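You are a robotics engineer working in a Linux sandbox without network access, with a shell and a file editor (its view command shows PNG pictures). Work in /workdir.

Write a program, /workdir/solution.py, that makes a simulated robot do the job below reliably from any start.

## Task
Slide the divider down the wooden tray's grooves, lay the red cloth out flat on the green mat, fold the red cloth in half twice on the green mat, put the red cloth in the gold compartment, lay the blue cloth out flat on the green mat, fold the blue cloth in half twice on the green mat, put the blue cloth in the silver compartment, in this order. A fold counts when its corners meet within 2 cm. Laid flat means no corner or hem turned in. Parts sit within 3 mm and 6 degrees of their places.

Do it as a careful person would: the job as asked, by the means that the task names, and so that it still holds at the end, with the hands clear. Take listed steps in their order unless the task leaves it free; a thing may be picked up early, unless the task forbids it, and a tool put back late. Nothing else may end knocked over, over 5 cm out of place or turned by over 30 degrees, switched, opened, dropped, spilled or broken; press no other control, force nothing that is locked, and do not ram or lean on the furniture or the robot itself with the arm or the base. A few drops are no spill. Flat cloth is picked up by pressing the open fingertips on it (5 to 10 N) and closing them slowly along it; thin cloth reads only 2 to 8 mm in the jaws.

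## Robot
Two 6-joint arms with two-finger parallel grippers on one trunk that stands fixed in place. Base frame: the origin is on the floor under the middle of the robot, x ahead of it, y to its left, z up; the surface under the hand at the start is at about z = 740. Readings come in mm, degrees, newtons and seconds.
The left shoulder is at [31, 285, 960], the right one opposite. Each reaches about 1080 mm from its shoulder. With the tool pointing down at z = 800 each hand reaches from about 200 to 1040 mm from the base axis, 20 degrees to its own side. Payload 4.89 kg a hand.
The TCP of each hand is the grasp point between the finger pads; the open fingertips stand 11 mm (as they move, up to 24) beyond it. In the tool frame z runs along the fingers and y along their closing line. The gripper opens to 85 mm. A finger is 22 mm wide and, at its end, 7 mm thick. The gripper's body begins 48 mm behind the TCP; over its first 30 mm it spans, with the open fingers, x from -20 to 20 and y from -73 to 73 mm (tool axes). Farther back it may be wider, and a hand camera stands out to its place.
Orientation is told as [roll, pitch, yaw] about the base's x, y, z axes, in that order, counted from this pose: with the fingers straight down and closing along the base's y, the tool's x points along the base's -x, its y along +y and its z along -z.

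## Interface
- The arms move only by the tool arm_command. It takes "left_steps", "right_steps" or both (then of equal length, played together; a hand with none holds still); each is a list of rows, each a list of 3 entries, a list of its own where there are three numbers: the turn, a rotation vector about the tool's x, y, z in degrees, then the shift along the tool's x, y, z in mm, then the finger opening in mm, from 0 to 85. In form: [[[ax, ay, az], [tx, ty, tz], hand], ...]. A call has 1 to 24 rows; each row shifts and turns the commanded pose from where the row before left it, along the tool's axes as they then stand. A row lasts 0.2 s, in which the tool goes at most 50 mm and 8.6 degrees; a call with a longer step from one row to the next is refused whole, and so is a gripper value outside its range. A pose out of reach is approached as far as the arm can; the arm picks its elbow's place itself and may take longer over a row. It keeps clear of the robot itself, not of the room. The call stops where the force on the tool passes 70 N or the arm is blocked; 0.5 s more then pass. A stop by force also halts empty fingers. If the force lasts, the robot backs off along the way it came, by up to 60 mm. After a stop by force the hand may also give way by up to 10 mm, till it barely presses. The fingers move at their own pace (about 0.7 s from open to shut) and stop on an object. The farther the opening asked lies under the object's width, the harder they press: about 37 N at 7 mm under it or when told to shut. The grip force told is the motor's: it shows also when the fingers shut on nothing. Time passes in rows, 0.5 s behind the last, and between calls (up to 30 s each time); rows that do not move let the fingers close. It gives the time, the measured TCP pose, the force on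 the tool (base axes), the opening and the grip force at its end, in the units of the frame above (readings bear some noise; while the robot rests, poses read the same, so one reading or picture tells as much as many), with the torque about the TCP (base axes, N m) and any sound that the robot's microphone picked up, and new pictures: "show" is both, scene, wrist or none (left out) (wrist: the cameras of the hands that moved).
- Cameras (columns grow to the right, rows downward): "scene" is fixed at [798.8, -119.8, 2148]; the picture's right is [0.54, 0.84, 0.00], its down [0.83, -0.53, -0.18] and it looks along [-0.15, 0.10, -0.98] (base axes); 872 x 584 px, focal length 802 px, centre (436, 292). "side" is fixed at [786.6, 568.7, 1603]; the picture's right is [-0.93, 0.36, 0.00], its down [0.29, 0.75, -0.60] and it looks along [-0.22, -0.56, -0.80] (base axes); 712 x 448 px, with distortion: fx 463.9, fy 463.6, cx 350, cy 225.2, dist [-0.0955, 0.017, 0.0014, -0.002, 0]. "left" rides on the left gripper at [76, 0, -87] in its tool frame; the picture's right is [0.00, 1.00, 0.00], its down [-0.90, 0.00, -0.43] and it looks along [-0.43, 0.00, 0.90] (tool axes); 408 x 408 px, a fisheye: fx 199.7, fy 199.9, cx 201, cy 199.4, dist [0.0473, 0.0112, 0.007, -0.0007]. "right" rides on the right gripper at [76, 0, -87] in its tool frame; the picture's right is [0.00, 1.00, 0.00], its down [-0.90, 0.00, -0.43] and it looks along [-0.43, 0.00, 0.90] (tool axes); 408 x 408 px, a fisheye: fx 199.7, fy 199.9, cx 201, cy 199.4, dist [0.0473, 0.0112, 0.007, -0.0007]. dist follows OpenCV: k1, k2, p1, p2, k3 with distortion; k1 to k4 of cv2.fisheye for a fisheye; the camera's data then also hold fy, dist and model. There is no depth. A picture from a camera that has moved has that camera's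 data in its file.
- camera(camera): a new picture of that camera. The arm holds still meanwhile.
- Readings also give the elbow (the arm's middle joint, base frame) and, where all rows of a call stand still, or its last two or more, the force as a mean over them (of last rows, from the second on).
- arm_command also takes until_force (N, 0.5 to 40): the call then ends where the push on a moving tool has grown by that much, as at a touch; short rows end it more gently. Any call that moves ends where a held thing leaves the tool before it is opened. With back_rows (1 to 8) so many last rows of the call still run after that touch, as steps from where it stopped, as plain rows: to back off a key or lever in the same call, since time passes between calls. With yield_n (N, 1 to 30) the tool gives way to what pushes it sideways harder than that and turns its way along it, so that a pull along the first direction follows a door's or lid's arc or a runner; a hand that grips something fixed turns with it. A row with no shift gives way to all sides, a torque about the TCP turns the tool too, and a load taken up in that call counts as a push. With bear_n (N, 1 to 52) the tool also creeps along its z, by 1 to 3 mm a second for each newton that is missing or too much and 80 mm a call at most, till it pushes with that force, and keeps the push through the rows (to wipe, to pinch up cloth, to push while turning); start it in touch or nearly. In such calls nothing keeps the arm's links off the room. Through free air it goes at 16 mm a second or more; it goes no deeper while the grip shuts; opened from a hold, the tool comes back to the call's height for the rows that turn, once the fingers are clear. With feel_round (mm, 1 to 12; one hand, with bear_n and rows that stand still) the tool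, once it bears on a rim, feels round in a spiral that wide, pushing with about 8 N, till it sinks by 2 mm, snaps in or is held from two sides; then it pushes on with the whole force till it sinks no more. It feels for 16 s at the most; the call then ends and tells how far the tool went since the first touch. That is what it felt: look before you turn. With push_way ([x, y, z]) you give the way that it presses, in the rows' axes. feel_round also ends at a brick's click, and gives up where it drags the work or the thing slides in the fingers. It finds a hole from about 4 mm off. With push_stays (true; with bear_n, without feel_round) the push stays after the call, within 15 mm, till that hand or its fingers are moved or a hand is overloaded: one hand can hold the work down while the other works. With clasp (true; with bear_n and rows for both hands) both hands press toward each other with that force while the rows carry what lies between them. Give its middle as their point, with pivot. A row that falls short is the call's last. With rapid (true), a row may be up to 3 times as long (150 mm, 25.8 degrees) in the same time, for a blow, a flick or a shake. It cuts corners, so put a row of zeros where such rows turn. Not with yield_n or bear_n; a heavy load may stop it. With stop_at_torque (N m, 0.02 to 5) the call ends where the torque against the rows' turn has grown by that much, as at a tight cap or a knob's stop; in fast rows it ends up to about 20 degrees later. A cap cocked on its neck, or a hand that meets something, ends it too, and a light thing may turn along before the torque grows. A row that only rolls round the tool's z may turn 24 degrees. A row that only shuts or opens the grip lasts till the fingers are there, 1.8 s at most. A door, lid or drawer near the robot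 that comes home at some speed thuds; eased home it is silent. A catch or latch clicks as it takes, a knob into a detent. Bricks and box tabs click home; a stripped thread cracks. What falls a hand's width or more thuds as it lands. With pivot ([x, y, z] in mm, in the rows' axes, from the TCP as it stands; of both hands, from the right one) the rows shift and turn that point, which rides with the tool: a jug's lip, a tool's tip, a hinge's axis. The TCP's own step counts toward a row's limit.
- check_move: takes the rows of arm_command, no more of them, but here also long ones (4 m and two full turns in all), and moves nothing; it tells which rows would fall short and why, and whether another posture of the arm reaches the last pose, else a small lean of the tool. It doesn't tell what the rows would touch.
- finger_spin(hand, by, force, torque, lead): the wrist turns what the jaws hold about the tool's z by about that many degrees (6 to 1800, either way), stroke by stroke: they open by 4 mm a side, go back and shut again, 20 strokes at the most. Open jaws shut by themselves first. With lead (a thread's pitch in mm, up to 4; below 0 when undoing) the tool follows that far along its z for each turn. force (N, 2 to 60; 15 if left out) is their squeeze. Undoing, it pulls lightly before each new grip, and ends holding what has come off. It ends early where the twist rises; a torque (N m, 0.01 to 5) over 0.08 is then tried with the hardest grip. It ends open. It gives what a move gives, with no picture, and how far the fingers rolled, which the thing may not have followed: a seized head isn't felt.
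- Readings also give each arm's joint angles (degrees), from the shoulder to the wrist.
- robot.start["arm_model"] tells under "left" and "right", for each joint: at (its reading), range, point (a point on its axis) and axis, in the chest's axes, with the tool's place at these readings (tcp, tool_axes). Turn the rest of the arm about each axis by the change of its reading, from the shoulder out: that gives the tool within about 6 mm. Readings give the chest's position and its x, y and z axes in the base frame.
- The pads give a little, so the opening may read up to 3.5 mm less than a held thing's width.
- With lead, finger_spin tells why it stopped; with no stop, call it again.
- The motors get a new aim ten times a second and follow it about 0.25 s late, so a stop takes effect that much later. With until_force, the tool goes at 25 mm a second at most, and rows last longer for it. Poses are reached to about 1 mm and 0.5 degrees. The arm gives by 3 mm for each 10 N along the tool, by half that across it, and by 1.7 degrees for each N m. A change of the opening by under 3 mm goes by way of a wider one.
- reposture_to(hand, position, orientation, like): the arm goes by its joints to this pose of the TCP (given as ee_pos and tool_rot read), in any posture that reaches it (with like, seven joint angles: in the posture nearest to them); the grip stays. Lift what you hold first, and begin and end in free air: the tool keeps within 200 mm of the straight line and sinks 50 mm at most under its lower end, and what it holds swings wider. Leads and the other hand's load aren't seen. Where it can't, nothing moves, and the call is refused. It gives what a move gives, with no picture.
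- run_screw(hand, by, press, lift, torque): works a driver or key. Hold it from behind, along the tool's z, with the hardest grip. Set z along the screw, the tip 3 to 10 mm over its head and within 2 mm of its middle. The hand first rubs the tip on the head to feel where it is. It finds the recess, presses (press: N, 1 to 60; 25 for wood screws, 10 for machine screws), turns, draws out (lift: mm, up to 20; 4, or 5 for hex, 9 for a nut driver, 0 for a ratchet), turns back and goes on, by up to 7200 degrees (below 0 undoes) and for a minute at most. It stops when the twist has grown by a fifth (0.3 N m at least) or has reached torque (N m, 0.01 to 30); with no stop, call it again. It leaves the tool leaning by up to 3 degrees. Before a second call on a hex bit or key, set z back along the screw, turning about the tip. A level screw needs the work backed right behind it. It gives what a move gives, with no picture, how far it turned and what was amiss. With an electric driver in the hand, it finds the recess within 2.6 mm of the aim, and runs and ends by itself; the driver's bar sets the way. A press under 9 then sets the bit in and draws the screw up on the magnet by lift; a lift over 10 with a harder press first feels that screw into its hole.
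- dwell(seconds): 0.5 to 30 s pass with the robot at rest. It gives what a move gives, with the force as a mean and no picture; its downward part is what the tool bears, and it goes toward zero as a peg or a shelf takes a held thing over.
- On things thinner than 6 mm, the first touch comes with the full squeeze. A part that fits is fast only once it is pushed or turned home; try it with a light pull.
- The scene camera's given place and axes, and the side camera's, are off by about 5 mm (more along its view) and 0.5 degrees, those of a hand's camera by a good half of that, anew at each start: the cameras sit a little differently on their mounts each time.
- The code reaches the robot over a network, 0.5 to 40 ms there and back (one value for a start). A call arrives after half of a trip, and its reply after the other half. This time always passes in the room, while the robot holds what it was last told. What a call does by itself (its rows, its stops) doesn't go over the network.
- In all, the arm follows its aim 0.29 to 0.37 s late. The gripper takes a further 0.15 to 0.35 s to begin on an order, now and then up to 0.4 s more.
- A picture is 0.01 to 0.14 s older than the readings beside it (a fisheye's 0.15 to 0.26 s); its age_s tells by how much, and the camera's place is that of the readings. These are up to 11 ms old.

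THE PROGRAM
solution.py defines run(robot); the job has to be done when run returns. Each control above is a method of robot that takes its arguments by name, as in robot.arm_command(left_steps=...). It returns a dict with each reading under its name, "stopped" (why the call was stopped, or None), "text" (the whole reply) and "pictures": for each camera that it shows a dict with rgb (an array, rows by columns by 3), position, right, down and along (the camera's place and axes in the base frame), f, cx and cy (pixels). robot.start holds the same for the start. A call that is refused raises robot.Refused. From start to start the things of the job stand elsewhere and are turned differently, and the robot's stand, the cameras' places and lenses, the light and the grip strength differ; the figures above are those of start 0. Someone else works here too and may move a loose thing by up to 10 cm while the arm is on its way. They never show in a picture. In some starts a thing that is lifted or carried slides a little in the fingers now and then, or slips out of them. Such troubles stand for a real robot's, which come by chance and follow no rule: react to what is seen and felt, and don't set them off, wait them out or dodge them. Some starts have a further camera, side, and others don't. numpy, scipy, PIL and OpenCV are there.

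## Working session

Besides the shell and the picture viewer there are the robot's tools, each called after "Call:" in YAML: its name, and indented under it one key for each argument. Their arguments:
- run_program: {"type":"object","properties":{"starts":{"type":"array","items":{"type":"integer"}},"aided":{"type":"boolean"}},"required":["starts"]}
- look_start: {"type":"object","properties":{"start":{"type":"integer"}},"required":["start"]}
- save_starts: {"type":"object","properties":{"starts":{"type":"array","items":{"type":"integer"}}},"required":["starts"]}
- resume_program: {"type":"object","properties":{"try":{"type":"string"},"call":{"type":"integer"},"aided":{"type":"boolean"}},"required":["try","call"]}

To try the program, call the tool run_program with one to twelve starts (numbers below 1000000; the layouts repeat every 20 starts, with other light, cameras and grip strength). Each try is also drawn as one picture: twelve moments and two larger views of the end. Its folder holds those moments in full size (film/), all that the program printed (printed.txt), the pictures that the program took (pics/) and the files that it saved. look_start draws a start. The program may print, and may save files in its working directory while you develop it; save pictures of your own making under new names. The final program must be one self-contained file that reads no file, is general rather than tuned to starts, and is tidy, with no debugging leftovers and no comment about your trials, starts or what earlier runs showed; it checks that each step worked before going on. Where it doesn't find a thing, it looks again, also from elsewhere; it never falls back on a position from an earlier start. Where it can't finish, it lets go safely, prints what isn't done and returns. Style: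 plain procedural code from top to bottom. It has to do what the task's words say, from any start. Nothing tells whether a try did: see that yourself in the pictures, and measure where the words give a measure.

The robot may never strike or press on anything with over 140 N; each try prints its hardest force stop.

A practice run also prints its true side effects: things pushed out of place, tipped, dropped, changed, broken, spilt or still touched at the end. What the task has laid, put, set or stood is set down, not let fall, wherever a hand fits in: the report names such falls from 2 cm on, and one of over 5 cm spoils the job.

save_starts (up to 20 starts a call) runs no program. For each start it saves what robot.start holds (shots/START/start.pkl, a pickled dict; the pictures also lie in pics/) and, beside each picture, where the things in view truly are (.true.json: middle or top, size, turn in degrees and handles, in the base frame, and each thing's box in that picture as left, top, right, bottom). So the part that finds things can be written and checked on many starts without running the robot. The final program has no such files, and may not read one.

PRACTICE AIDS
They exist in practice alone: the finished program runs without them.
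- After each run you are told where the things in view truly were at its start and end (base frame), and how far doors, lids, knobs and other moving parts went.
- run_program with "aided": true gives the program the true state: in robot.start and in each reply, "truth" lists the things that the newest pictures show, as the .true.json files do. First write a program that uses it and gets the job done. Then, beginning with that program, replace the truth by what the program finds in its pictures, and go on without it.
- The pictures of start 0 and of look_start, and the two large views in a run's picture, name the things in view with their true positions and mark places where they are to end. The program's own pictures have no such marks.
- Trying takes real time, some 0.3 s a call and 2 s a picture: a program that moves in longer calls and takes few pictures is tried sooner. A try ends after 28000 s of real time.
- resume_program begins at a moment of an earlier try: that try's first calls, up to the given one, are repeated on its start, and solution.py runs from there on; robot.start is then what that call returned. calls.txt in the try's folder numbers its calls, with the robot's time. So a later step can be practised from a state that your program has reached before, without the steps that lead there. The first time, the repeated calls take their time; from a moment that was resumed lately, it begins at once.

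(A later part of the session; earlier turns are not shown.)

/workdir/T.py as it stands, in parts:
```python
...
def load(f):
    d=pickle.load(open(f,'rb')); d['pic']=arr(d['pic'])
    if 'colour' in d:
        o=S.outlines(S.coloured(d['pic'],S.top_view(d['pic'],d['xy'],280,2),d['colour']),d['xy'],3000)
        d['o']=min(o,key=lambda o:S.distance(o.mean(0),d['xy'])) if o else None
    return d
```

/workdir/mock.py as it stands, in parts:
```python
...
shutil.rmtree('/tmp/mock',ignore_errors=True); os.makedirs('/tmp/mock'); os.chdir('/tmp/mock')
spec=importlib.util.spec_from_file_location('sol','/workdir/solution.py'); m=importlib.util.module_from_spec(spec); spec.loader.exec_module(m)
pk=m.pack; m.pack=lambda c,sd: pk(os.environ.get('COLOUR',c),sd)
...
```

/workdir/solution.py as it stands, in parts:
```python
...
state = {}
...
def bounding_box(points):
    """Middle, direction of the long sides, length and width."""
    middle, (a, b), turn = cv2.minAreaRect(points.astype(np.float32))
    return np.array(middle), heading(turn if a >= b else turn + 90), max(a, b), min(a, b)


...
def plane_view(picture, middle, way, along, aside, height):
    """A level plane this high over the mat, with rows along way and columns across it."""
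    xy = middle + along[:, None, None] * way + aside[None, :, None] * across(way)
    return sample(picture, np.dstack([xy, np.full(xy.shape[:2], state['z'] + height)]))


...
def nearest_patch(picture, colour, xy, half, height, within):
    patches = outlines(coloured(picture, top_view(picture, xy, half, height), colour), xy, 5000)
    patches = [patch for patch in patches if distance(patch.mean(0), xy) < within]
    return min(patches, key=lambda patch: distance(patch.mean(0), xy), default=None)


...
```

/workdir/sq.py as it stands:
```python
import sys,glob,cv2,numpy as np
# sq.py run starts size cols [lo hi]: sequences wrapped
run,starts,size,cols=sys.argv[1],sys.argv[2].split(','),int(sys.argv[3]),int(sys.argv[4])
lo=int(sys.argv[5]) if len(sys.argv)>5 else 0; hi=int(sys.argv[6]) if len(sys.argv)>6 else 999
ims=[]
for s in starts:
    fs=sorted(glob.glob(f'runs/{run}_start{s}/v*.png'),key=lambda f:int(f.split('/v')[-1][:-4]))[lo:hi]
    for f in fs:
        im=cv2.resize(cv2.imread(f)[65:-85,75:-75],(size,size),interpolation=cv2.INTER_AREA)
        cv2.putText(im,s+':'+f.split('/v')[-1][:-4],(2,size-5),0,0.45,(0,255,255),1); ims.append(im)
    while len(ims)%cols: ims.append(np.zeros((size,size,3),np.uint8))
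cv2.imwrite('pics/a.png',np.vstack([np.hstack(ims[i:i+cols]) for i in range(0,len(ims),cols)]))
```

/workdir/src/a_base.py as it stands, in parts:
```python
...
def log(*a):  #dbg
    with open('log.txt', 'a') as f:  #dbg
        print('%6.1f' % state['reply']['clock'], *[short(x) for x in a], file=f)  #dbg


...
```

```bash
cd /workdir && cat tg.py | head -30; python3 tg.py '015_*' 'once|after|again|stowed' 170 11 180
```

```text
import sys,glob,cv2,numpy as np,re
# tg.py run tag size cols [half] [filter regex on MEASURES width lo,hi]
run,tag,size,cols=sys.argv[1],sys.argv[2],int(sys.argv[3]),int(sys.argv[4]); half=int(sys.argv[5]) if len(sys.argv)>5 else 170
lo,hi=[float(x) for x in sys.argv[6].split(',')] if len(sys.argv)>6 else (0,999)
ims=[]
for d in sorted(glob.glob(f'runs/{run}'),key=lambda d:int(d.split('start')[1].split('_')[0])):
    L=open(d+'/log.txt').read().splitlines()
    for i,l in enumerate(L):
        w=l.split()
        if len(w)>3 and w[1]=='LOOK' and re.match(tag,w[3]):
            m=L[i+1].split('MEASURES')[1] if i+1<len(L) and 'MEASURES' in L[i+1] else ''
            if m and not lo<float(m.split()[0])<hi: continue
            im=cv2.imread(d+'/v%02d.png'%int(w[2]))[280-half:280+half,280-half:280+half]
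            im=(255*(im/255.)**0.8).astype(np.uint8)
            im=cv2.resize(im,(size,size),interpolation=cv2.INTER_AREA if size<2*half else cv2.INTER_CUBIC)
            name=d.split('start')[1]+':'+w[2]
            cv2.putText(im,name,(2,size-6),0,0.55,(0,255,255),2); ims.append(im)
            print(name,w[3],m,'top',w[-1] if 'top' in l else '')
while len(ims)%cols: ims.append(np.zeros_like(ims[0]))
cv2.imwrite('pics/a.png',np.vstack([np.hstack(ims[i:i+cols]) for i in range(0,len(ims),cols)]))
0:12 once  123.8 256.7 stray [2.0, 2.5, 2.8, 3.4] blunt [1.9, 0.2, 7.3, 6.1] askew 1.9 sides [252.3, 124.2, 261.2, 123.5] top 756.0
0:13 after  66.7 247.0 stray [99.0, 99.0, 99.0, 99.0] blunt [0.0, 0.0, 0.0, 0.0] askew 28.8 sides [262.9, 120.5, 242.2, 13.0] top 775.0
1:12 once  125.2 258.8 stray [1.1, 1.1, 1.6, 1.5] blunt [2.1, 0.8, 5.5, 2.6] askew 4.8 sides [256.4, 124.7, 261.2, 125.8] top 752.0
1:13 after  124.5 255.0 stray [1.3, 0.8, 1.5, 3.1] blunt [4.6, 0.7, 5.6, 5.3] askew 10.5 sides [248.8, 124.6, 261.3, 124.7] top 755.0
1:14 after  126.1 142.5 stray [0.7, 1.0, 1.0, 13.2] blunt [5.8, 2.2, 4.3, 5.4] askew 2.0 sides [141.3, 122.4, 143.9, 129.8] top 775.0
1:15 again  124.4 142.8 stray [0.7, 1.2, 1.3, 14.4] blunt [6.3, 1.7, 4.8, 6.2] askew 3.2 sides [139.9, 120.6, 145.7, 128.4] top 775.0
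1:20 once  125.5 256.7 stray [2.0, 2.5, 2.6, 1.7] blunt [0.4, 0.5, 4.4, 3.0] askew 7.3 sides [256.6, 125.7, 256.8, 125.3] top 758.0
1:21 after  72.2 247.3 stray [99.0, 99.0, 99.0, 99.0] blunt [0.0, 0.0, 0.0, 0.0] askew 28.2 sides [265.0, 123.8, 239.6, 20.8] top 782.0
2:15 once  122.5 254.6 stray [2.9, 1.1, 8.1, 1.7] blunt [0.6, 0.3, 6.8, 9.4] askew 0.211 sides [249.1, 123.7, 260.0, 121.6] top 757.0
2:16 after  127.4 136.8 stray [3.1, 2.3, 1.7, 0.9] blunt [3.7, 5.6, 3.8, 1.1] askew 3.1 sides [138.8, 126.0, 134.9, 128.8] top 761.0
2:17 again  126.1 136.5 stray [3.0, 1.9, 2.3, 0.9] blunt [3.3, 5.0, 3.9, 1.5] askew 1.9 sides [136.9, 124.7, 136.1, 127.4] top 761.0
2:18 stowed  top 779.0
3:9 once  124.7 258.0 stray [2.7, 8.5, 1.5, 2.5] blunt [1.0, 1.8, 9.9, 2.1] askew 1.3 sides [257.0, 124.9, 259.0, 124.5] top 757.0
3:10 after  128.9 133.5 stray [1.8, 2.6, 10.6, 0.5] blunt [0.9, 0.6, 11.7, 3.7] askew 3.9 sides [128.1, 125.1, 139.0, 132.8] top 757.0
3:11 again  127.6 132.0 stray [2.1, 8.0, 5.3, 0.3] blunt [1.0, 0.4, 11.5, 1.7] askew 0.467 sides [127.8, 126.5, 136.3, 128.8] top 757.0
3:12 again  128.0 131.7 stray [1.5, 4.6, 5.5, 0.4] blunt [1.4, 2.6, 9.9, 1.9] askew 0.499 sides [127.0, 126.3, 136.4, 129.9] top 756.0
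3:13 stowed  top 787.0
3:19 once  127.1 258.0 stray [1.7, 2.6, 1.5, 0.6] blunt [1.9, 0.6, 2.0, 1.1] askew 0.245 sides [255.1, 126.8, 260.8, 127.4] top 751.0
3:20 after  128.6 129.4 stray [1.0, 0.7, 2.3, 1.5] blunt [2.5, 3.9, 1.5, 1.7] askew 0.184 sides [132.0, 128.1, 126.8, 129.2] top 763.0
3:21 again  126.4 126.6 stray [1.0, 1.1, 1.4, 1.7] blunt [1.7, 3.2, 0.7, 2.6] askew 0.032 sides [129.2, 125.2, 124.0, 127.7] top 763.0
3:22 stowed  top 779.0
4:11 once  123.5 253.5 stray [2.3, 1.8, 5.6, 2.1] blunt [0.7, 1.0, 10.0, 3.9] askew 4.4 sides [247.4, 124.4, 259.7, 122.8] top 754.0
4:12 after  123.0 241.9 stray [4.0, 2.6, 9.6, 2.3] blunt [2.5, 1.4, 9.2, 10.4] askew 9.0 sides [235.3, 121.9, 248.5, 124.4] top 767.0
4:13 after  126.4 148.0 stray [0.9, 1.9, 3.6, 13.8] blunt [14.0, 0.3, 7.3, 13.7] askew 4.3 sides [146.6, 119.7, 149.7, 133.1] top 782.0
4:14 again  124.7 149.3 stray [0.6, 1.6, 3.9, 16.3] blunt [14.0, 0.2, 7.1, 17.2] askew 7.5 sides [145.7, 118.5, 153.2, 131.1] top 782.0
7:9 once  125.1 256.3 stray [1.3, 0.7, 2.2, 2.0] blunt [1.9, 0.5, 2.0, 4.1] askew 0.239 sides [255.2, 125.5, 257.3, 124.7] top 749.0
7:10 after  125.1 254.2 stray [0.6, 0.7, 1.8, 1.8] blunt [2.2, 2.5, 2.4, 3.9] askew 2.8 sides [255.2, 125.9, 253.3, 124.3] top 751.0
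7:11 after  125.3 252.3 stray [1.2, 0.8, 1.7, 1.8] blunt [3.9, 1.8, 1.9, 4.9] askew 6.7 sides [247.7, 125.8, 257.0, 124.9] top 754.0
7:12 after  top 767.0
7:13 again  125.2 135.7 stray [1.3, 0.5, 1.7, 0.6] blunt [1.8, 2.1, 0.7, 0.7] askew 3.9 sides [134.6, 122.1, 136.8, 128.3] top 767.0
7:14 stowed  top 770.0
8:11 once  123.1 256.3 stray [2.1, 1.7, 2.1, 1.3] blunt [1.0, 1.3, 3.3, 5.2] askew 3.7 sides [253.2, 122.3, 259.5, 123.9] top 753.0
8:12 after  124.2 248.7 stray [1.5, 1.1, 2.5, 2.1] blunt [3.8, 0.3, 3.2, 5.2] askew 1.7 sides [247.4, 123.8, 249.9, 124.7] top 754.0
8:13 after  123.4 244.8 stray [2.9, 1.1, 1.7, 3.9] blunt [4.8, 0.6, 3.0, 5.8] askew 10.3 sides [251.3, 123.3, 238.2, 123.8] top 757.0
8:14 after  123.8 234.6 stray [1.2, 1.1, 5.9, 3.3] blunt [2.6, 0.9, 3.1, 7.2] askew 5.0 sides [233.1, 123.4, 236.1, 124.2] top 761.0
9:8 once  126.8 259.3 stray [3.2, 5.9, 1.9, 1.8] blunt [0.4, 2.0, 8.0, 4.7] askew 1.4 sides [259.1, 132.7, 259.6, 120.9] top 755.0
9:9 after  135.9 188.9 stray [1.4, 6.5, 8.3, 1.1] blunt [0.6, 5.1, 9.9, 3.9] askew 82.6 sides [138.3, 139.6, 240.4, 151.8] top 771.0
10:10 once  124.2 255.4 stray [0.8, 2.1, 1.7, 1.5] blunt [0.6, 2.9, 4.0, 3.2] askew 5.2 sides [255.6, 123.0, 255.2, 125.5] top 752.0
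10:11 after  128.3 138.3 stray [2.2, 1.7, 2.5, 15.5] blunt [16.5, 4.1, 4.3, 10.4] askew 4.9 sides [142.9, 124.6, 133.8, 132.2] top 777.0
10:12 again  127.1 138.5 stray [3.6, 1.4, 2.8, 14.1] blunt [14.8, 4.7, 4.8, 13.6] askew 10.1 sides [139.7, 124.0, 137.4, 130.2] top 777.0
10:19 once  124.2 254.0 stray [2.8, 2.2, 4.9, 6.4] blunt [0.9, 6.8, 6.7, 6.9] askew 9.1 sides [252.2, 125.7, 255.8, 122.7] top 756.0
10:20 after  130.5 136.5 stray [1.3, 2.2, 8.4, 6.0] blunt [2.1, 4.8, 9.9, 8.6] askew 0.131 sides [128.5, 129.2, 144.6, 132.3] top 759.0
10:21 again  128.7 135.3 stray [1.6, 1.9, 8.3, 7.1] blunt [2.4, 3.8, 9.6, 9.3] askew 2.0 sides [127.8, 127.2, 142.9, 130.6] top 759.0
10:22 stowed  top 771.0
13:11 once  119.1 257.0 stray [4.1, 6.6, 2.5, 0.8] blunt [2.9, 7.0, 3.9, 4.3] askew 7.8 sides [256.6, 113.1, 257.7, 125.1] top 757.0
13:12 after  122.5 248.6 stray [4.6, 3.1, 4.7, 4.8] blunt [3.7, 3.2, 6.5, 9.5] askew 5.8 sides [245.3, 117.2, 252.0, 128.0] top 755.0
13:13 after  127.3 128.4 stray [2.2, 2.4, 3.7, 1.6] blunt [5.3, 4.6, 6.8, 4.3] askew 0.989 sides [132.2, 126.3, 122.5, 130.7] top 778.0
13:14 again  125.5 127.8 stray [2.8, 3.5, 2.1, 3.3] blunt [4.2, 5.7, 5.1, 5.5] askew 0.498 sides [124.5, 120.4, 131.3, 130.8] top 778.0
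13:15 stowed  top 770.0
```

View /workdir/pics/a.png

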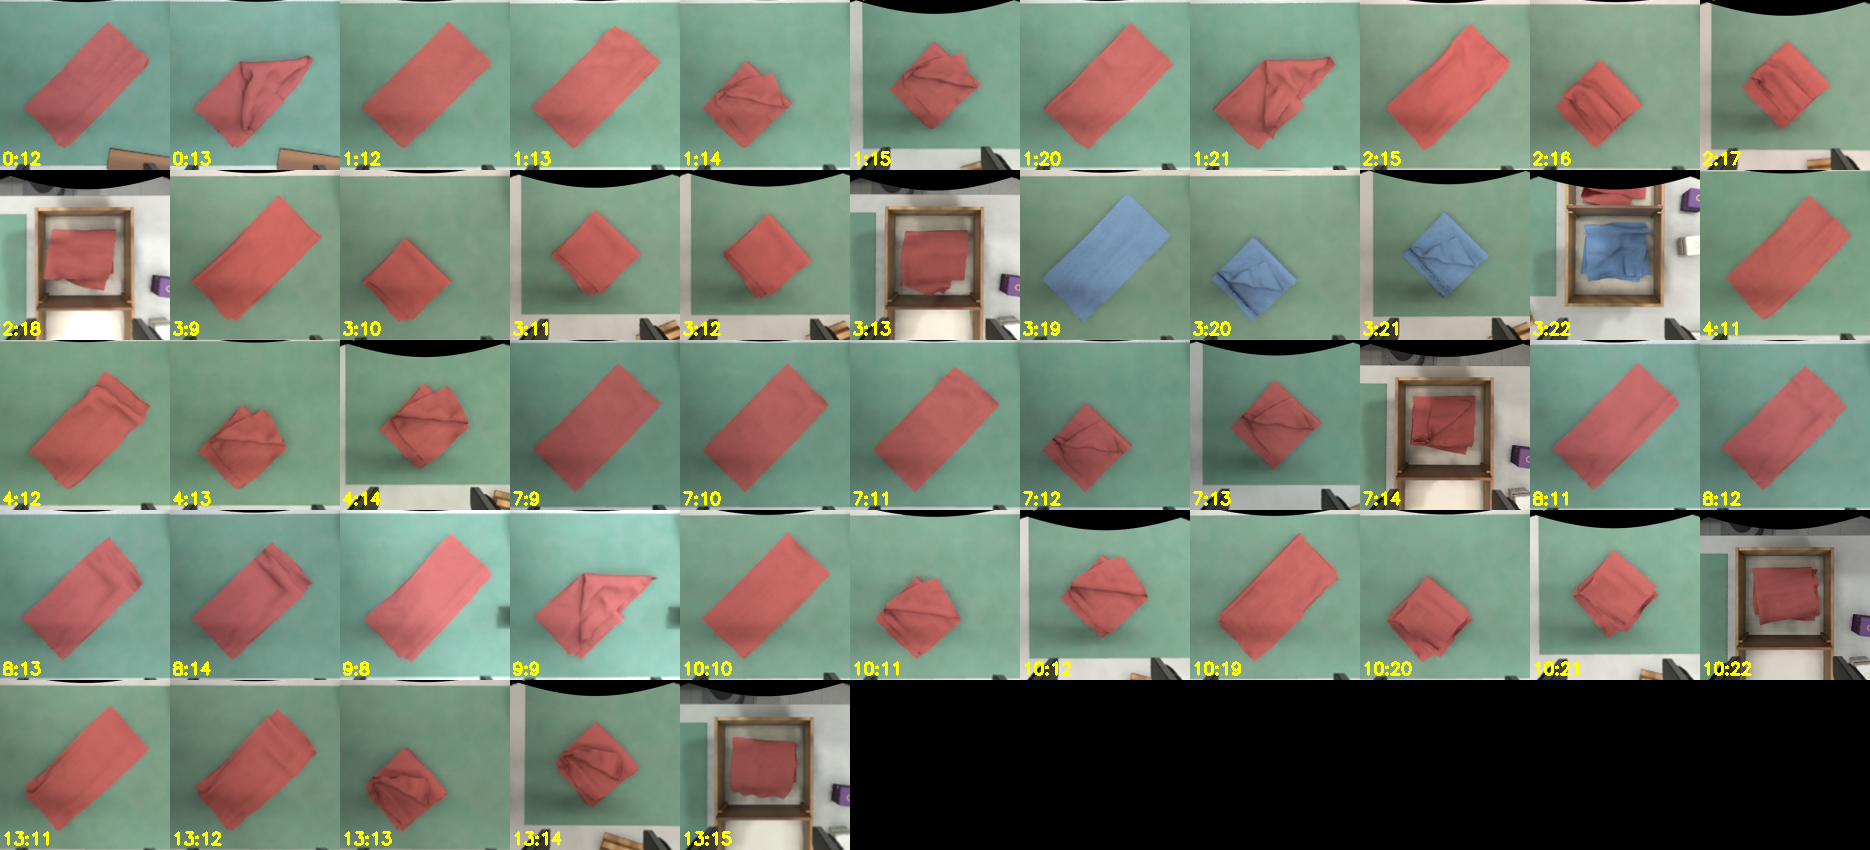

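```bash
cd /workdir && for s in 0 1 2 3 4 7 8 9 10 13; do echo "== $s"; awk '/ once /{f=1} / it[0-9]/{f=0} f' runs/015_start$s/log.txt | grep -E 'VARIANT|PINCH|LOOK|left the' | awk '{ if ($2=="LOOK") printf "<%s:%s> ", $3,$4; else if ($2=="VARIANT") printf "%s=%s ", $3,$4; else if ($2=="PINCH") {$1="";$2=""; printf "%s ", $0} else printf "SLIP " }'; echo; done
```

```text
== 0
<12:once> opening2=32 over=6   [8.1, 1.3] [35, 1] <13:after> 
== 1
<12:once> opening2=24 over=6   [1.6, 0.0] [20, 17] <13:after> opening2=24 over=6   [1.5, 1.5] [21, 20] <14:after> <15:again> <20:once> opening2=24 over=0   [1.7, 5.9] [21, 20] SLIP <21:after> 
== 2
<15:once> opening2=32 over=0   [6.4, 2.3] [10, 8] <16:after> <17:again> opening3=34 sense=-1   [9.0, 2.4] [20, 21] <18:stowed> 
== 3
<9:once> opening2=24 over=6   [3.0, 2.0] [41, 41] <10:after> <11:again> opening3=28 sense=1   [0.0, 2.5] [1, 41] <12:again> opening3=34 sense=-1   [8.4, 3.0] [36, 15] <13:stowed> <19:once> opening2=32 over=0   [2.2, 1.9] [9, 41] <20:after> <21:again> opening3=34 sense=-1   [7.6, 3.6] [37, 8] <22:stowed> 
== 4
<11:once> opening2=24 over=0   [1.7, 0.1] [33, 27] <12:after> opening2=24 over=6   [1.7, 1.6] [33, 33] <13:after> <14:again> 
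== 7
<9:once> opening2=24 over=6   [3.4, 0.0] [4, 25] <10:after> opening2=24 over=0   [1.7, 0.2] [31, 25] <11:after> opening2=32 over=6   [2.1, 4.0] [3, 4] <12:after> <13:again> opening3=34 sense=-1   [9.1, 2.8] [26, 31] <14:stowed> 
== 8
<11:once> opening2=24 over=6   [0.1, 2.4] [22, 30] <12:after> opening2=32 over=0   [2.5, 0.1] [5, 24] <13:after> opening2=24 over=6   [2.1, 0.0] [30, 24] <14:after> 
== 9
<8:once> opening2=32 over=6   [2.5, 0.9] [6, 1] <9:after> 
== 10
<10:once> opening2=24 over=6   [1.3, 1.7] [39, 39] <11:after> <12:again> <19:once> opening2=32 over=0   [3.5, 2.0] [8, 4] <20:after> <21:again> opening3=28 sense=-1   [2.9, 4.1] [6, 5] <22:stowed> 
== 13
<11:once> opening2=24 over=0   [1.7, 0.3] [31, 26] <12:after> opening2=32 over=6   [2.3, 2.7] [32, 32] <13:after> <14:again> opening3=28 sense=-1   [4.5, 6.6] [6, 14] <15:stowed> 
```

```bash
cd /workdir && sed -n '/^def fold_once/,/^def compartment/p' src/b_cloth_014.py | head -120; for d in runs/012_* runs/013_* runs/014_*; do awk '/ once /{f=1} / it[0-9]| again | stowed /{f=0} f' $d/log.txt | grep -E 'VARIANT|PINCH' | awk '{ if ($2=="VARIANT") printf "%s=%s ", $3,$4; else {$1="";$2=""; printf "%s;", $0} }'; done | fold -w 250
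```

```text
def fold_once(outline):
    """Halves the cloth, leaving a narrow strip of the lower layer free for the next grip."""
    stagger = variant('stagger', 7, 12)
    middles = side_middles(four_corners(outline)[0])
    k = np.argmax(middles[:, 1])
    a, b = middles[k], middles[k - 2]
    along = unit(a - b)
    shift = -across(along) * stagger / 2
    spots, turn = side_by_side(a - along * 14 + shift, b + along * 14 + shift)
    fold_over(spots, turn, variant('opening1', 44, 54), 7, 45)


def even_up(outline, behind):
    """Presses on the upper layer's two corners and draws them toward the lower ones."""
    a, b, inward = open_side(outline)
    along = unit(a - b)
    spots, _ = side_by_side(a - along * 18 + inward * (behind[0] + 14), b + along * 18 + inward * (behind[1] + 14))
    if touch(spots, 4, 3):
        move({h: [shifted(h, -inward * (gap - 7))] for h, gap in zip(HANDS, behind)}, step=4, rest=1, bear_n=3)
        lift_off(HANDS)


def fold_again(outline):
    """Halves it again: the left hand takes the lower layer by its free strip, the right hand the crease."""
    lean, inset = variant('hem', (11, 0), (8, 1))
    stagger = variant('stagger2', 0, 6)
    opening = variant('opening2', 40, 50)
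    middles = side_middles(four_corners(outline)[0])
    k = np.argmax(middles @ heading(45))
    along = unit(middles[k] - middles[k - 2])
    middle = (middles[k - 1] + middles[k - 3]) / 2 - across(along) * stagger / 2
    reach = (outline[np.abs((outline - middle) @ across(along)) < opening / 2 + 7] - middle) @ along
    a = middle + along * (np.median(reach[reach > 0]) - inset - HALF_FINGER)
    b = middle + along * (np.median(reach[reach < 0]) + 2 + HALF_FINGER)
    spots, turn = side_by_side(a, b, (lean, 8))
    fold_over(spots, turn, opening, 8, 0)


def compartment(side):
hem=[0, stagger2=12 opening2=38   [1.6, 2.1];hem=[6, stagger2=12 opening2=30   [0.3, 0.1];hem=[6, stagger2=4 opening2=38   [2.5, 2.6];hem=[11, stagger2=20 opening2=38   [2.1, 2.2];hem=[0, stagger2=4 opening2=30   [0.1, 3.2];hem=[6, stagger2=20 openin
g2=38   [1.9, 4.0];hem=[11, opening2=50   [3.2, 3.3];hem=[6, opening2=40   [2.4, 2.3];hem=[8, opening2=40   [2.7, 3.1];hem=[8, stagger2=6 opening2=40   [2.5, 1.6];hem=[8, stagger2=0 opening2=40   [3.6, 2.1];hem=[8, stagger2=6 opening2=50   [7.9, 2.3]
;hem=[8, stagger2=6 opening2=40   [2.2, 5.7];hem=[11, stagger2=6 opening2=50   [3.0, 7.4];hem=[8, stagger2=0 opening2=40   [2.7, 2.2];hem=[8, stagger2=0 opening2=40   [7.9, 2.5];hem=[8, stagger2=6 opening2=40   [10.3, 2.3];hem=[11, stagger2=6 opening
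2=50   [2.5, 2.1];
```

```bash
cd /workdir && python3 tg.py '01[34]_*' 'again' 300 6 105 | cut -c1-60 | head -24; cp pics/a.png pics/b.png; python3 - <<'EOF'
import cv2,glob,numpy as np
ims=[]
for s in (0,1,2,3,4,7,9,10,13):
    fs=sorted(glob.glob(f'/workdir/runs/015_start{s}/c*flipped*.png'))
    for f in fs:
        im=cv2.imread(f); cv2.putText(im,str(s),(2,190),0,0.6,(0,255,255),2); ims.append(im)
while len(ims)%8: ims.append(ims[0]*0)
cv2.imwrite('/workdir/pics/a.png',np.vstack([np.hstack(ims[i:i+8]) for i in range(0,len(ims),8)]))
EOF
```

```text
0:19 again  124.1 128.8 stray [1.6, 3.2, 5.7, 4.2] blunt [6.
1:18 again  127.3 132.5 stray [11.5, 2.1, 5.7, 3.4] blunt [1
2:21 again  130.0 135.6 stray [6.8, 3.1, 10.1, 1.6] blunt [1
3:8 again  126.7 130.5 stray [3.5, 2.5, 0.8, 1.7] blunt [4.0
3:9 again  123.4 132.6 stray [4.1, 4.4, 0.8, 1.8] blunt [3.7
4:23 again  120.2 129.8 stray [5.6, 3.9, 4.4, 1.4] blunt [5.
6:11 again  127.5 131.1 stray [1.9, 5.7, 1.5, 8.6] blunt [4.
7:7 again  126.5 135.1 stray [3.8, 2.8, 8.0, 7.6] blunt [7.9
7:11 again  126.6 131.8 stray [3.5, 5.7, 4.1, 3.9] blunt [4.
8:10 again  124.7 143.6 stray [15.8, 1.1, 2.7, 3.7] blunt [1
9:21 again  127.4 133.0 stray [1.3, 0.7, 6.7, 6.1] blunt [1.
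9:11 again  125.6 126.8 stray [0.5, 7.1, 0.7, 1.4] blunt [3.
10:21 again  127.6 130.6 stray [1.7, 9.1, 0.6, 0.7] blunt [0
```

View /workdir/pics/b.png

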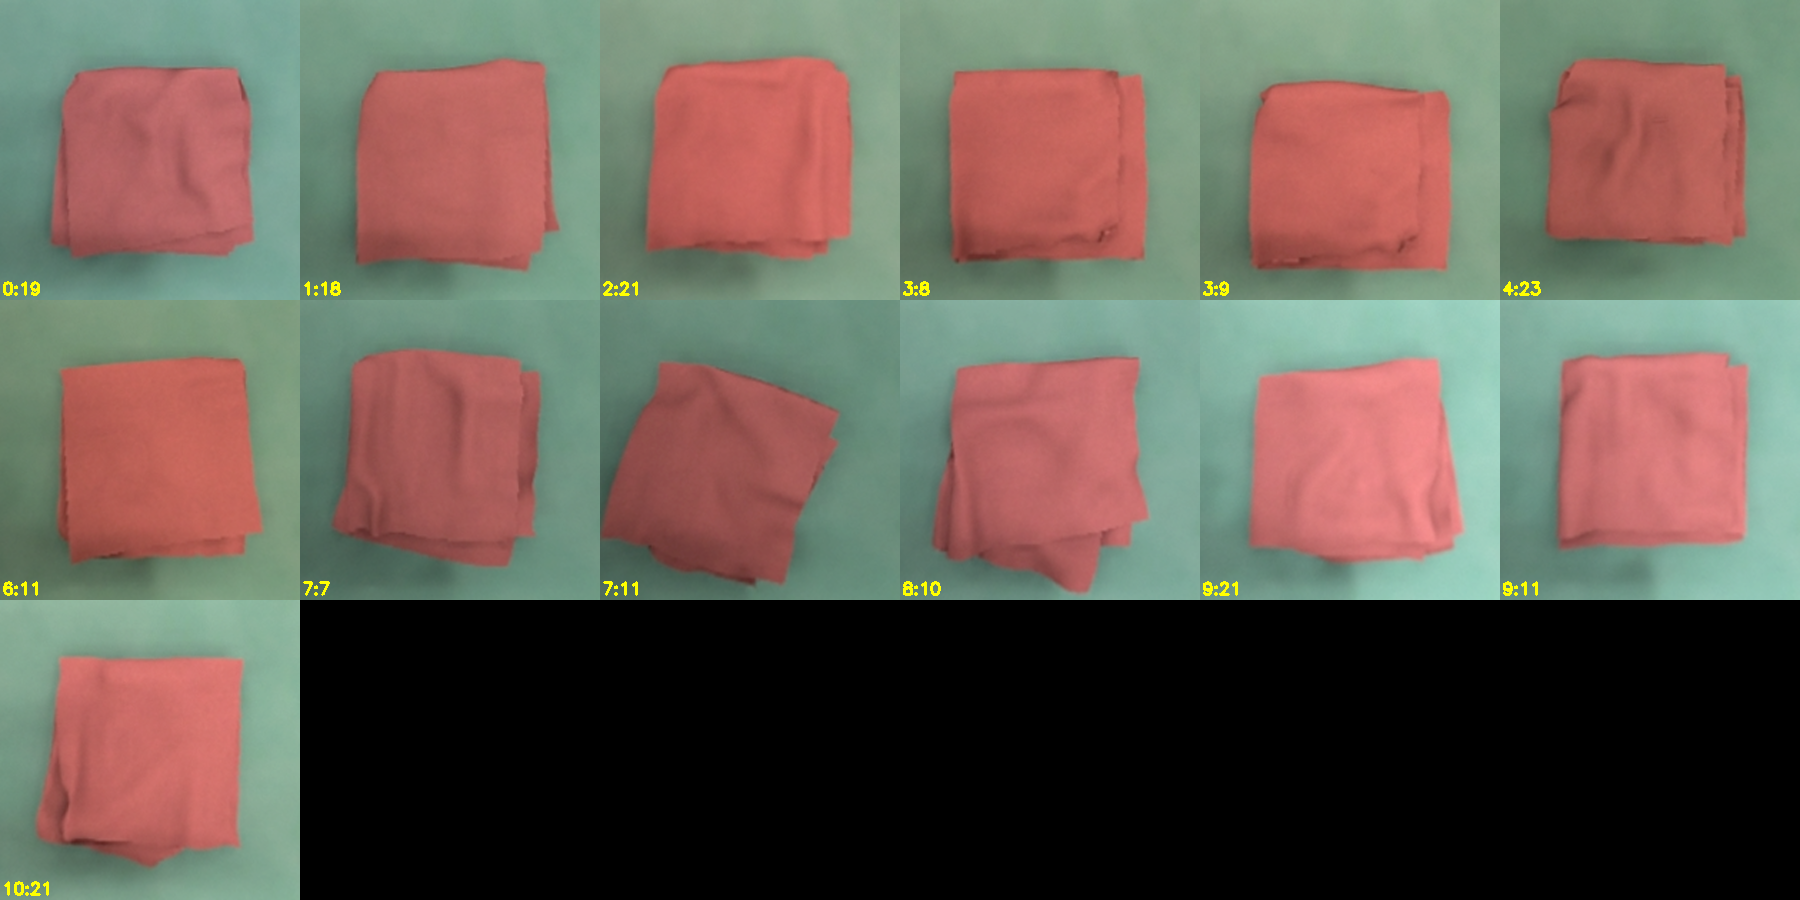

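View /workdir/pics/a.png

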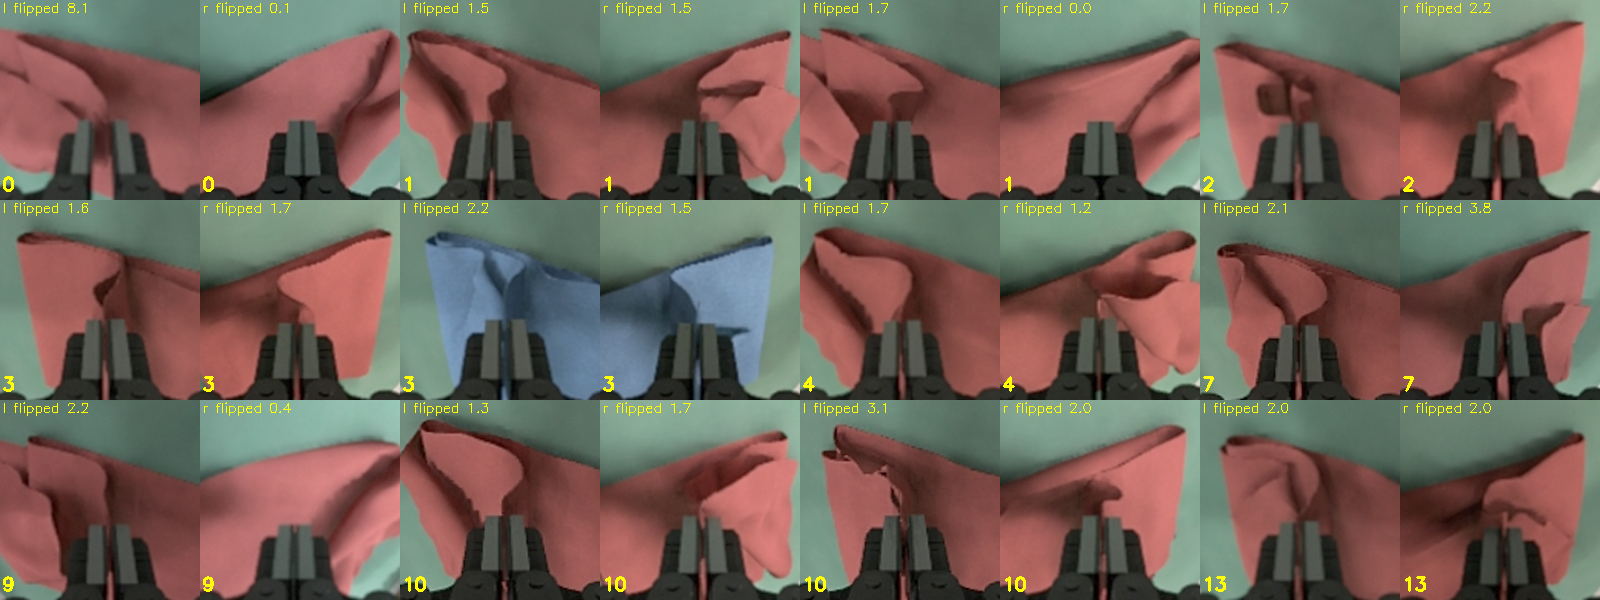

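```bash
cd /workdir && python3 - <<'EOF'
import cv2,glob,numpy as np,pickle,importlib.util
spec=importlib.util.spec_from_file_location('sol','/workdir/solution.py'); m=importlib.util.module_from_spec(spec); spec.loader.exec_module(m)
m.state['z']=741
ims=[]
for s,n in ((1,12),(1,13),(4,11),(4,12),(7,9),(7,10),(7,11),(8,11),(8,12),(8,13),(3,9),(3,19),(10,10),(10,19),(2,15),(13,12)):
    d=pickle.load(open(f'runs/015_start{s}/v{n:02d}.pkl','rb'))
    o=m.nearest_patch(d['pic'],d['colour'],d['xy'],280,3,120)
    mid,way,L,W=m.bounding_box(o); way=way*np.sign(way[0])
    v=m.plane_view(d['pic'],mid,way,np.arange(-145,145,0.66),np.arange(-76,76,0.66),3)
    g=v[...,0 if d['colour']=='red' else 2]
    g=np.clip((g-cv2.GaussianBlur(g,(0,0),9))*5+128,0,255).astype(np.uint8)
    cv2.putText(g,f'{s}:{n}',(60,230),0,0.7,255,2); ims.append(g)
cv2.imwrite('pics/a.png',np.vstack([np.hstack(ims[i:i+8]) for i in range(0,16,8)]))
EOF
```

```text
(no output)
```

View /workdir/pics/a.png

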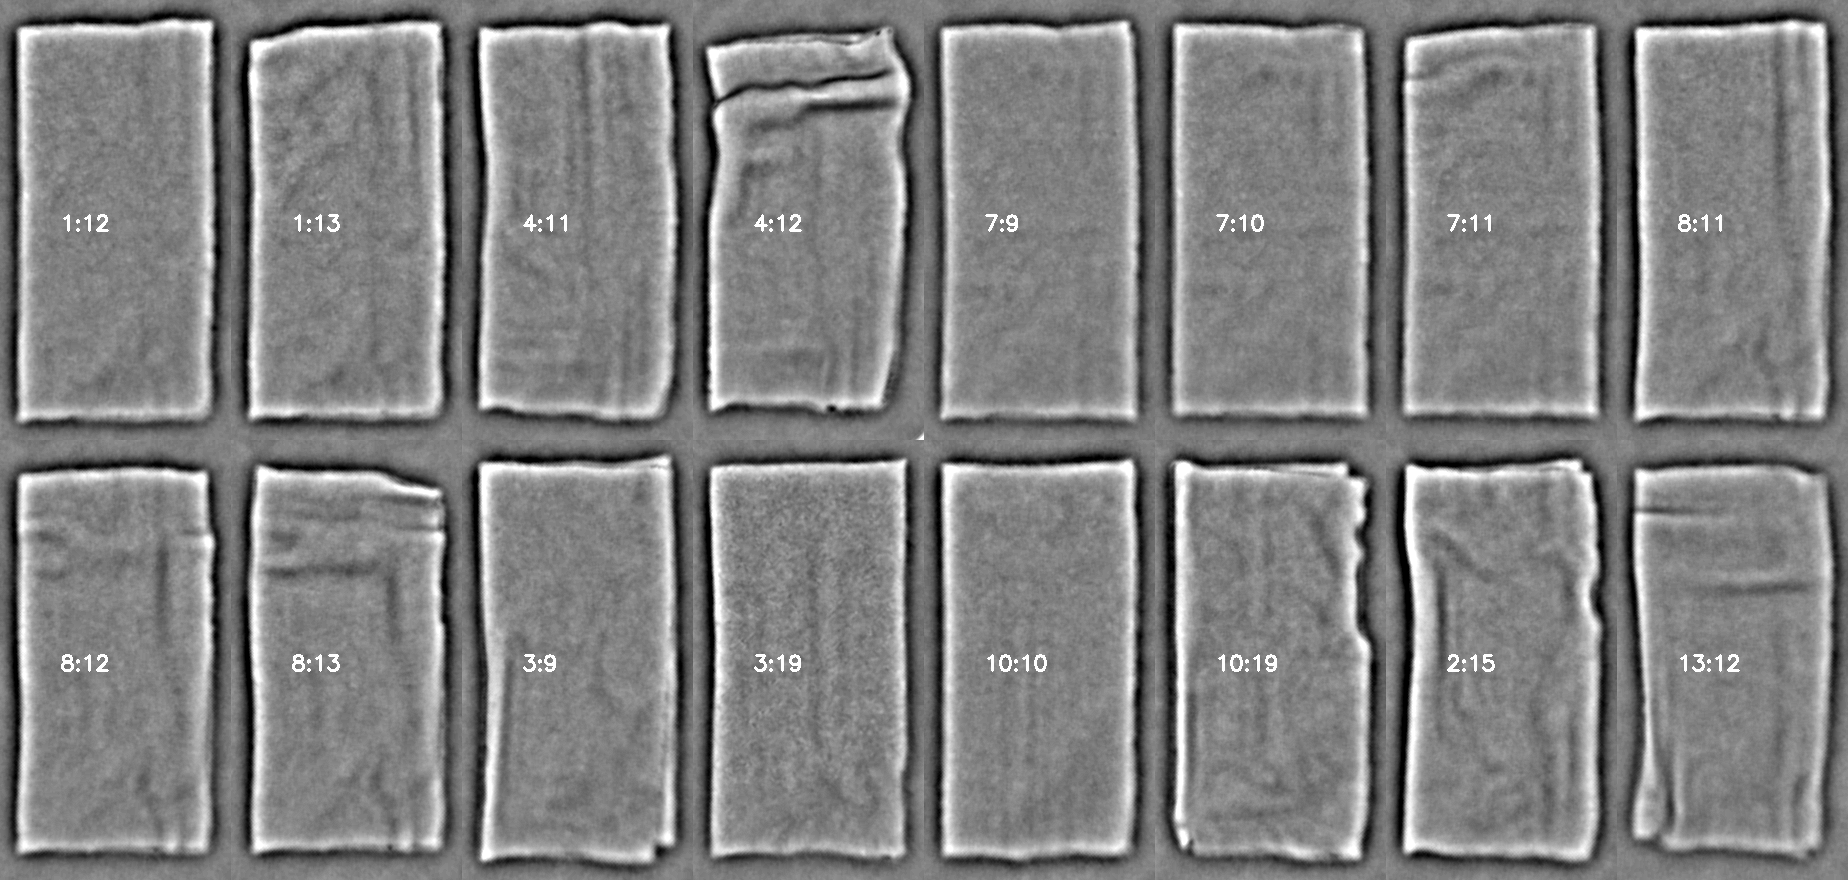

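```bash
cd /workdir && python3 - <<'EOF'
import glob,re,numpy as np
from scipy.spatial.transform import Rotation as R
F=np.diag([-1.,1,-1])
import collections
out=collections.defaultdict(list)
for d in sorted(glob.glob('runs/01[45]_*')):
    L=open(d+'/log.txt').read().splitlines(); tag='';z0=741
    for i,l in enumerate(L):
        w=l.split()
        if w[1]=='MAT': z0=float(w[3])
        if w[1]=='LOOK': tag=re.sub(r'\d','',w[3])
        if w[1]=='VARIANT' and w[2]=='opening1': tag='flat'
        if w[1]=='PINCH' and 'touch' not in l:
            j=i-1
            while ' move 2 ' not in L[j] and j>i-5: j-=1
            for h,p,r,f,o in re.findall(r'\| (\w) e\[.*?\] p\[(.*?)\] r\[(.*?)\] f\[(.*?)\] o(\S+)',L[j]):
                p,r,f=[np.array(eval(x),float) for x in (p,r,f)]; o=float(o)
                A=R.from_euler('xyz',r,degrees=True).as_matrix()@F
                low=[min((p+A@[sx*11,s*(o/2+k),23.0])[2] for sx in(1,-1) for k in (0,7)) for s in (1,-1)]
                out[(d[5:8],tag,h,int(round(o/2)*2))].append((min(low)-741,f[2]))
for k,v in sorted(out.items()):
    v=np.array(v)
    if len(v)>=3: print(k,len(v),np.round(np.median(v,0),2),np.round(v[:,0].std(),2))
EOF
```

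```text
Traceback (most recent call last):
  File "<stdin>", line 10, in <module>
IndexError: list index out of range
```

```bash
cd /workdir && cat > /tmp/h.py <<'EOF'
import glob,re,numpy as np
from scipy.spatial.transform import Rotation as R
F=np.diag([-1.,1,-1])
import collections
out=collections.defaultdict(list)
for d in sorted(glob.glob('runs/01[45]_*')):
    L=[l for l in open(d+'/log.txt').read().splitlines() if len(l.split())>2]; tag='';z0=741
    for i,l in enumerate(L):
        w=l.split()
        if w[1]=='MAT': z0=float(w[3])
        if w[1]=='LOOK': tag=re.sub(r'\d','',w[3])
        if w[1]=='VARIANT' and w[2]=='opening1': tag='flat'
        if w[1]=='PINCH' and 'touch' not in l:
            j=i-1
            while ' move 2 ' not in L[j] and j>i-5: j-=1
            for h,p,r,f,o in re.findall(r'\| (\w) e\[.*?\] p\[(.*?)\] r\[(.*?)\] f\[(.*?)\] o(\S+)',L[j]):
                p,r,f=[np.array(eval(x),float) for x in (p,r,f)]; o=float(o)
                A=R.from_euler('xyz',r,degrees=True).as_matrix()@F
                low=[min((p+A@[sx*11,s*(o/2+k),23.0])[2] for sx in(1,-1) for k in (0,7)) for s in (1,-1)]
                out[(d[5:8],tag,h,int(round(o/2)*2))].append((min(low)-741,f[2],z0))
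for k,v in sorted(out.items()):
    v=np.array(v)
    if len(v)>=3: print(k,len(v),np.round(np.median(v,0),2),np.round(v[:,0].std(),2))
EOF
python3 /tmp/h.py; grep -B3 'MAT Z' runs/015_start[1-4]/log.txt | cut -c1-140 | grep -v EXTRAX | head -20
```

```text
('014', 'again', 'l', 32) 4 [  1.14   7.5  740.55] 1.07
('014', 'again', 'r', 32) 4 [  0.76   8.5  740.55] 0.49
('014', 'flat', 'l', 44) 6 [6.5000e-01 7.0000e+00 7.4065e+02] 0.13
('014', 'flat', 'l', 54) 4 [ -1.3   7.  740.5] 0.13
('014', 'flat', 'r', 44) 7 [5.000e-01 6.000e+00 7.407e+02] 0.11
('014', 'flat', 'r', 54) 4 [ -1.35   6.5  740.5 ] 0.18
('014', 'it', 'l', 28) 63 [  2.3   7.  740.6] 1.04
('014', 'it', 'l', 32) 7 [  2.    7.  740.6] 0.27
('014', 'it', 'r', 28) 63 [  2.3   8.  740.6] 0.32
('014', 'it', 'r', 32) 9 [  2.3   7.  740.7] 0.54
('014', 'it', 'r', 40) 3 [  1.2   7.  740.7] 0.28
('014', 'once', 'l', 40) 4 [  1.19   9.   740.6 ] 0.19
('014', 'once', 'l', 50) 3 [-4.100e-01  8.000e+00  7.407e+02] 0.29
('014', 'once', 'r', 40) 6 [  0.84   8.   740.55] 0.15
('014', 'once', 'r', 50) 3 [-6.100e-01  5.000e+00  7.407e+02] 0.08
('014', 'pile', 'r', 32) 15 [  0.9   7.  740.6] 0.49
('015', 'after', 'l', 24) 4 [  0.98  10.   740.5 ] 0.12
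('015', 'after', 'l', 32) 3 [2.900e-01 9.000e+00 7.406e+02] 0.09
('015', 'after', 'r', 24) 4 [  0.95   8.   740.5 ] 0.2
('015', 'after', 'r', 32) 3 [2.400e-01 9.000e+00 7.406e+02] 0.1
('015', 'again', 'l', 28) 3 [5.200e-01 8.000e+00 7.407e+02] 0.13
('015', 'again', 'l', 34) 4 [2.0000e-01 9.5000e+00 7.4055e+02] 0.13
('015', 'again', 'r', 28) 3 [6.800e-01 7.000e+00 7.407e+02] 0.14
('015', 'again', 'r', 34) 4 [1.7000e-01 8.0000e+00 7.4055e+02] 0.15
('015', 'flat', 'l', 34) 6 [  1.8    7.   740.65] 0.19
('015', 'flat', 'l', 44) 7 [5.000e-01 8.000e+00 7.406e+02] 0.1
('015', 'flat', 'r', 34) 6 [  1.85   7.5  740.65] 0.19
('015', 'flat', 'r', 44) 6 [5.000e-01 7.000e+00 7.406e+02] 0.06
('015', 'it', 'l', 28) 70 [  2.4   6.  740.6] 0.43
('015', 'it', 'l', 32) 4 [  2.35   7.5  740.75] 0.05
('015', 'it', 'r', 28) 69 [  2.4   6.  740.6] 0.79
('015', 'it', 'r', 32) 8 [  2.     7.   740.75] 0.32
('015', 'once', 'l', 24) 8 [  1.12   9.5  740.6 ] 0.13
('015', 'once', 'l', 32) 5 [3.600e-01 8.000e+00 7.407e+02] 0.13
('015', 'once', 'r', 24) 8 [  0.98   7.   740.6 ] 0.1
('015', 'once', 'r', 32) 5 [1.400e-01 9.000e+00 7.407e+02] 0.15
('015', 'pile', 'r', 32) 18 [  1.2   7.  740.6] 0.43
runs/015_start1/log.txt-   9.2 MOUNT left [-1.3, 3.4, 1.7]
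runs/015_start1/log.txt-  11.1 move 3 real 2 | l e[0, 2, -2] p[610.8, 15.5, 803.1] r[0, 0, -45] f[-1, 0, 0] o0.1 g16
runs/015_start1/log.txt-  14.0 move 18 real 4 | l e[1, 0, 30] p[611.7, 13.3, 765.3] r[0, 0, -45] f[1, 0, 0] o0.1 g15 EXTRA stopped in row 12
runs/015_start1/log.txt:  14.0 MAT Z 740.4
--
runs/015_start2/log.txt-   9.2 MOUNT left [-2.7, 0.9, 4.8]
runs/015_start2/log.txt-  11.1 move 3 real 2 | l e[-1, 0, 1] p[608.8, 14.9, 806.3] r[0, 0, -45] f[1, 0, 1] o0.2 g16
runs/015_start2/log.txt-  14.1 move 18 real 4 | l e[0, 1, 30] p[609.5, 15.5, 765.4] r[0, 0, -45] f[0, 0, 0] o0.2 g15 EXTRA stopped in row 12
runs/015_start2/log.txt:  14.1 MAT Z 740.4
--
runs/015_start3/log.txt-   9.6 MOUNT left [-4.3, -1.6, 4.8]
runs/015_start3/log.txt-  11.9 move 3 real 3 | l e[1, -3, 0] p[609.6, 13.4, 805.5] r[0, 0, -45] f[0, 0, 0] o0.1 g33
runs/015_start3/log.txt-  14.9 move 18 real 5 | l e[0, 0, 30] p[608.1, 16.7, 765.5] r[0, 0, -45] f[0, 0, 1] o0.1 g34 EXTRA stopped in row 12
runs/015_start3/log.txt:  14.9 MAT Z 740.7
--
runs/015_start4/log.txt-   9.2 MOUNT left [-0.1, -0.4, -1.1]
runs/015_start4/log.txt-  11.1 move 3 real 2 | l e[-1, 1, 0] p[615.3, 13.6, 805.4] r[0, 0, -45] f[0, 1, 0] o0.0 g24
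runs/015_start4/log.txt-  14.1 move 18 real 4 | l e[1, 0, 30] p[617.3, 12.9, 765.5] r[0, 0, -45] f[0, 0, 0] o0.0 g24 EXTRA stopped in row 12
runs/015_start4/log.txt:  14.1 MAT Z 740.6
```

```bash
cd /workdir && python3 sq.py 015 5,6,9,2,0,1 150 13 2>&1 | tail -3
```

```text
(no output)
```

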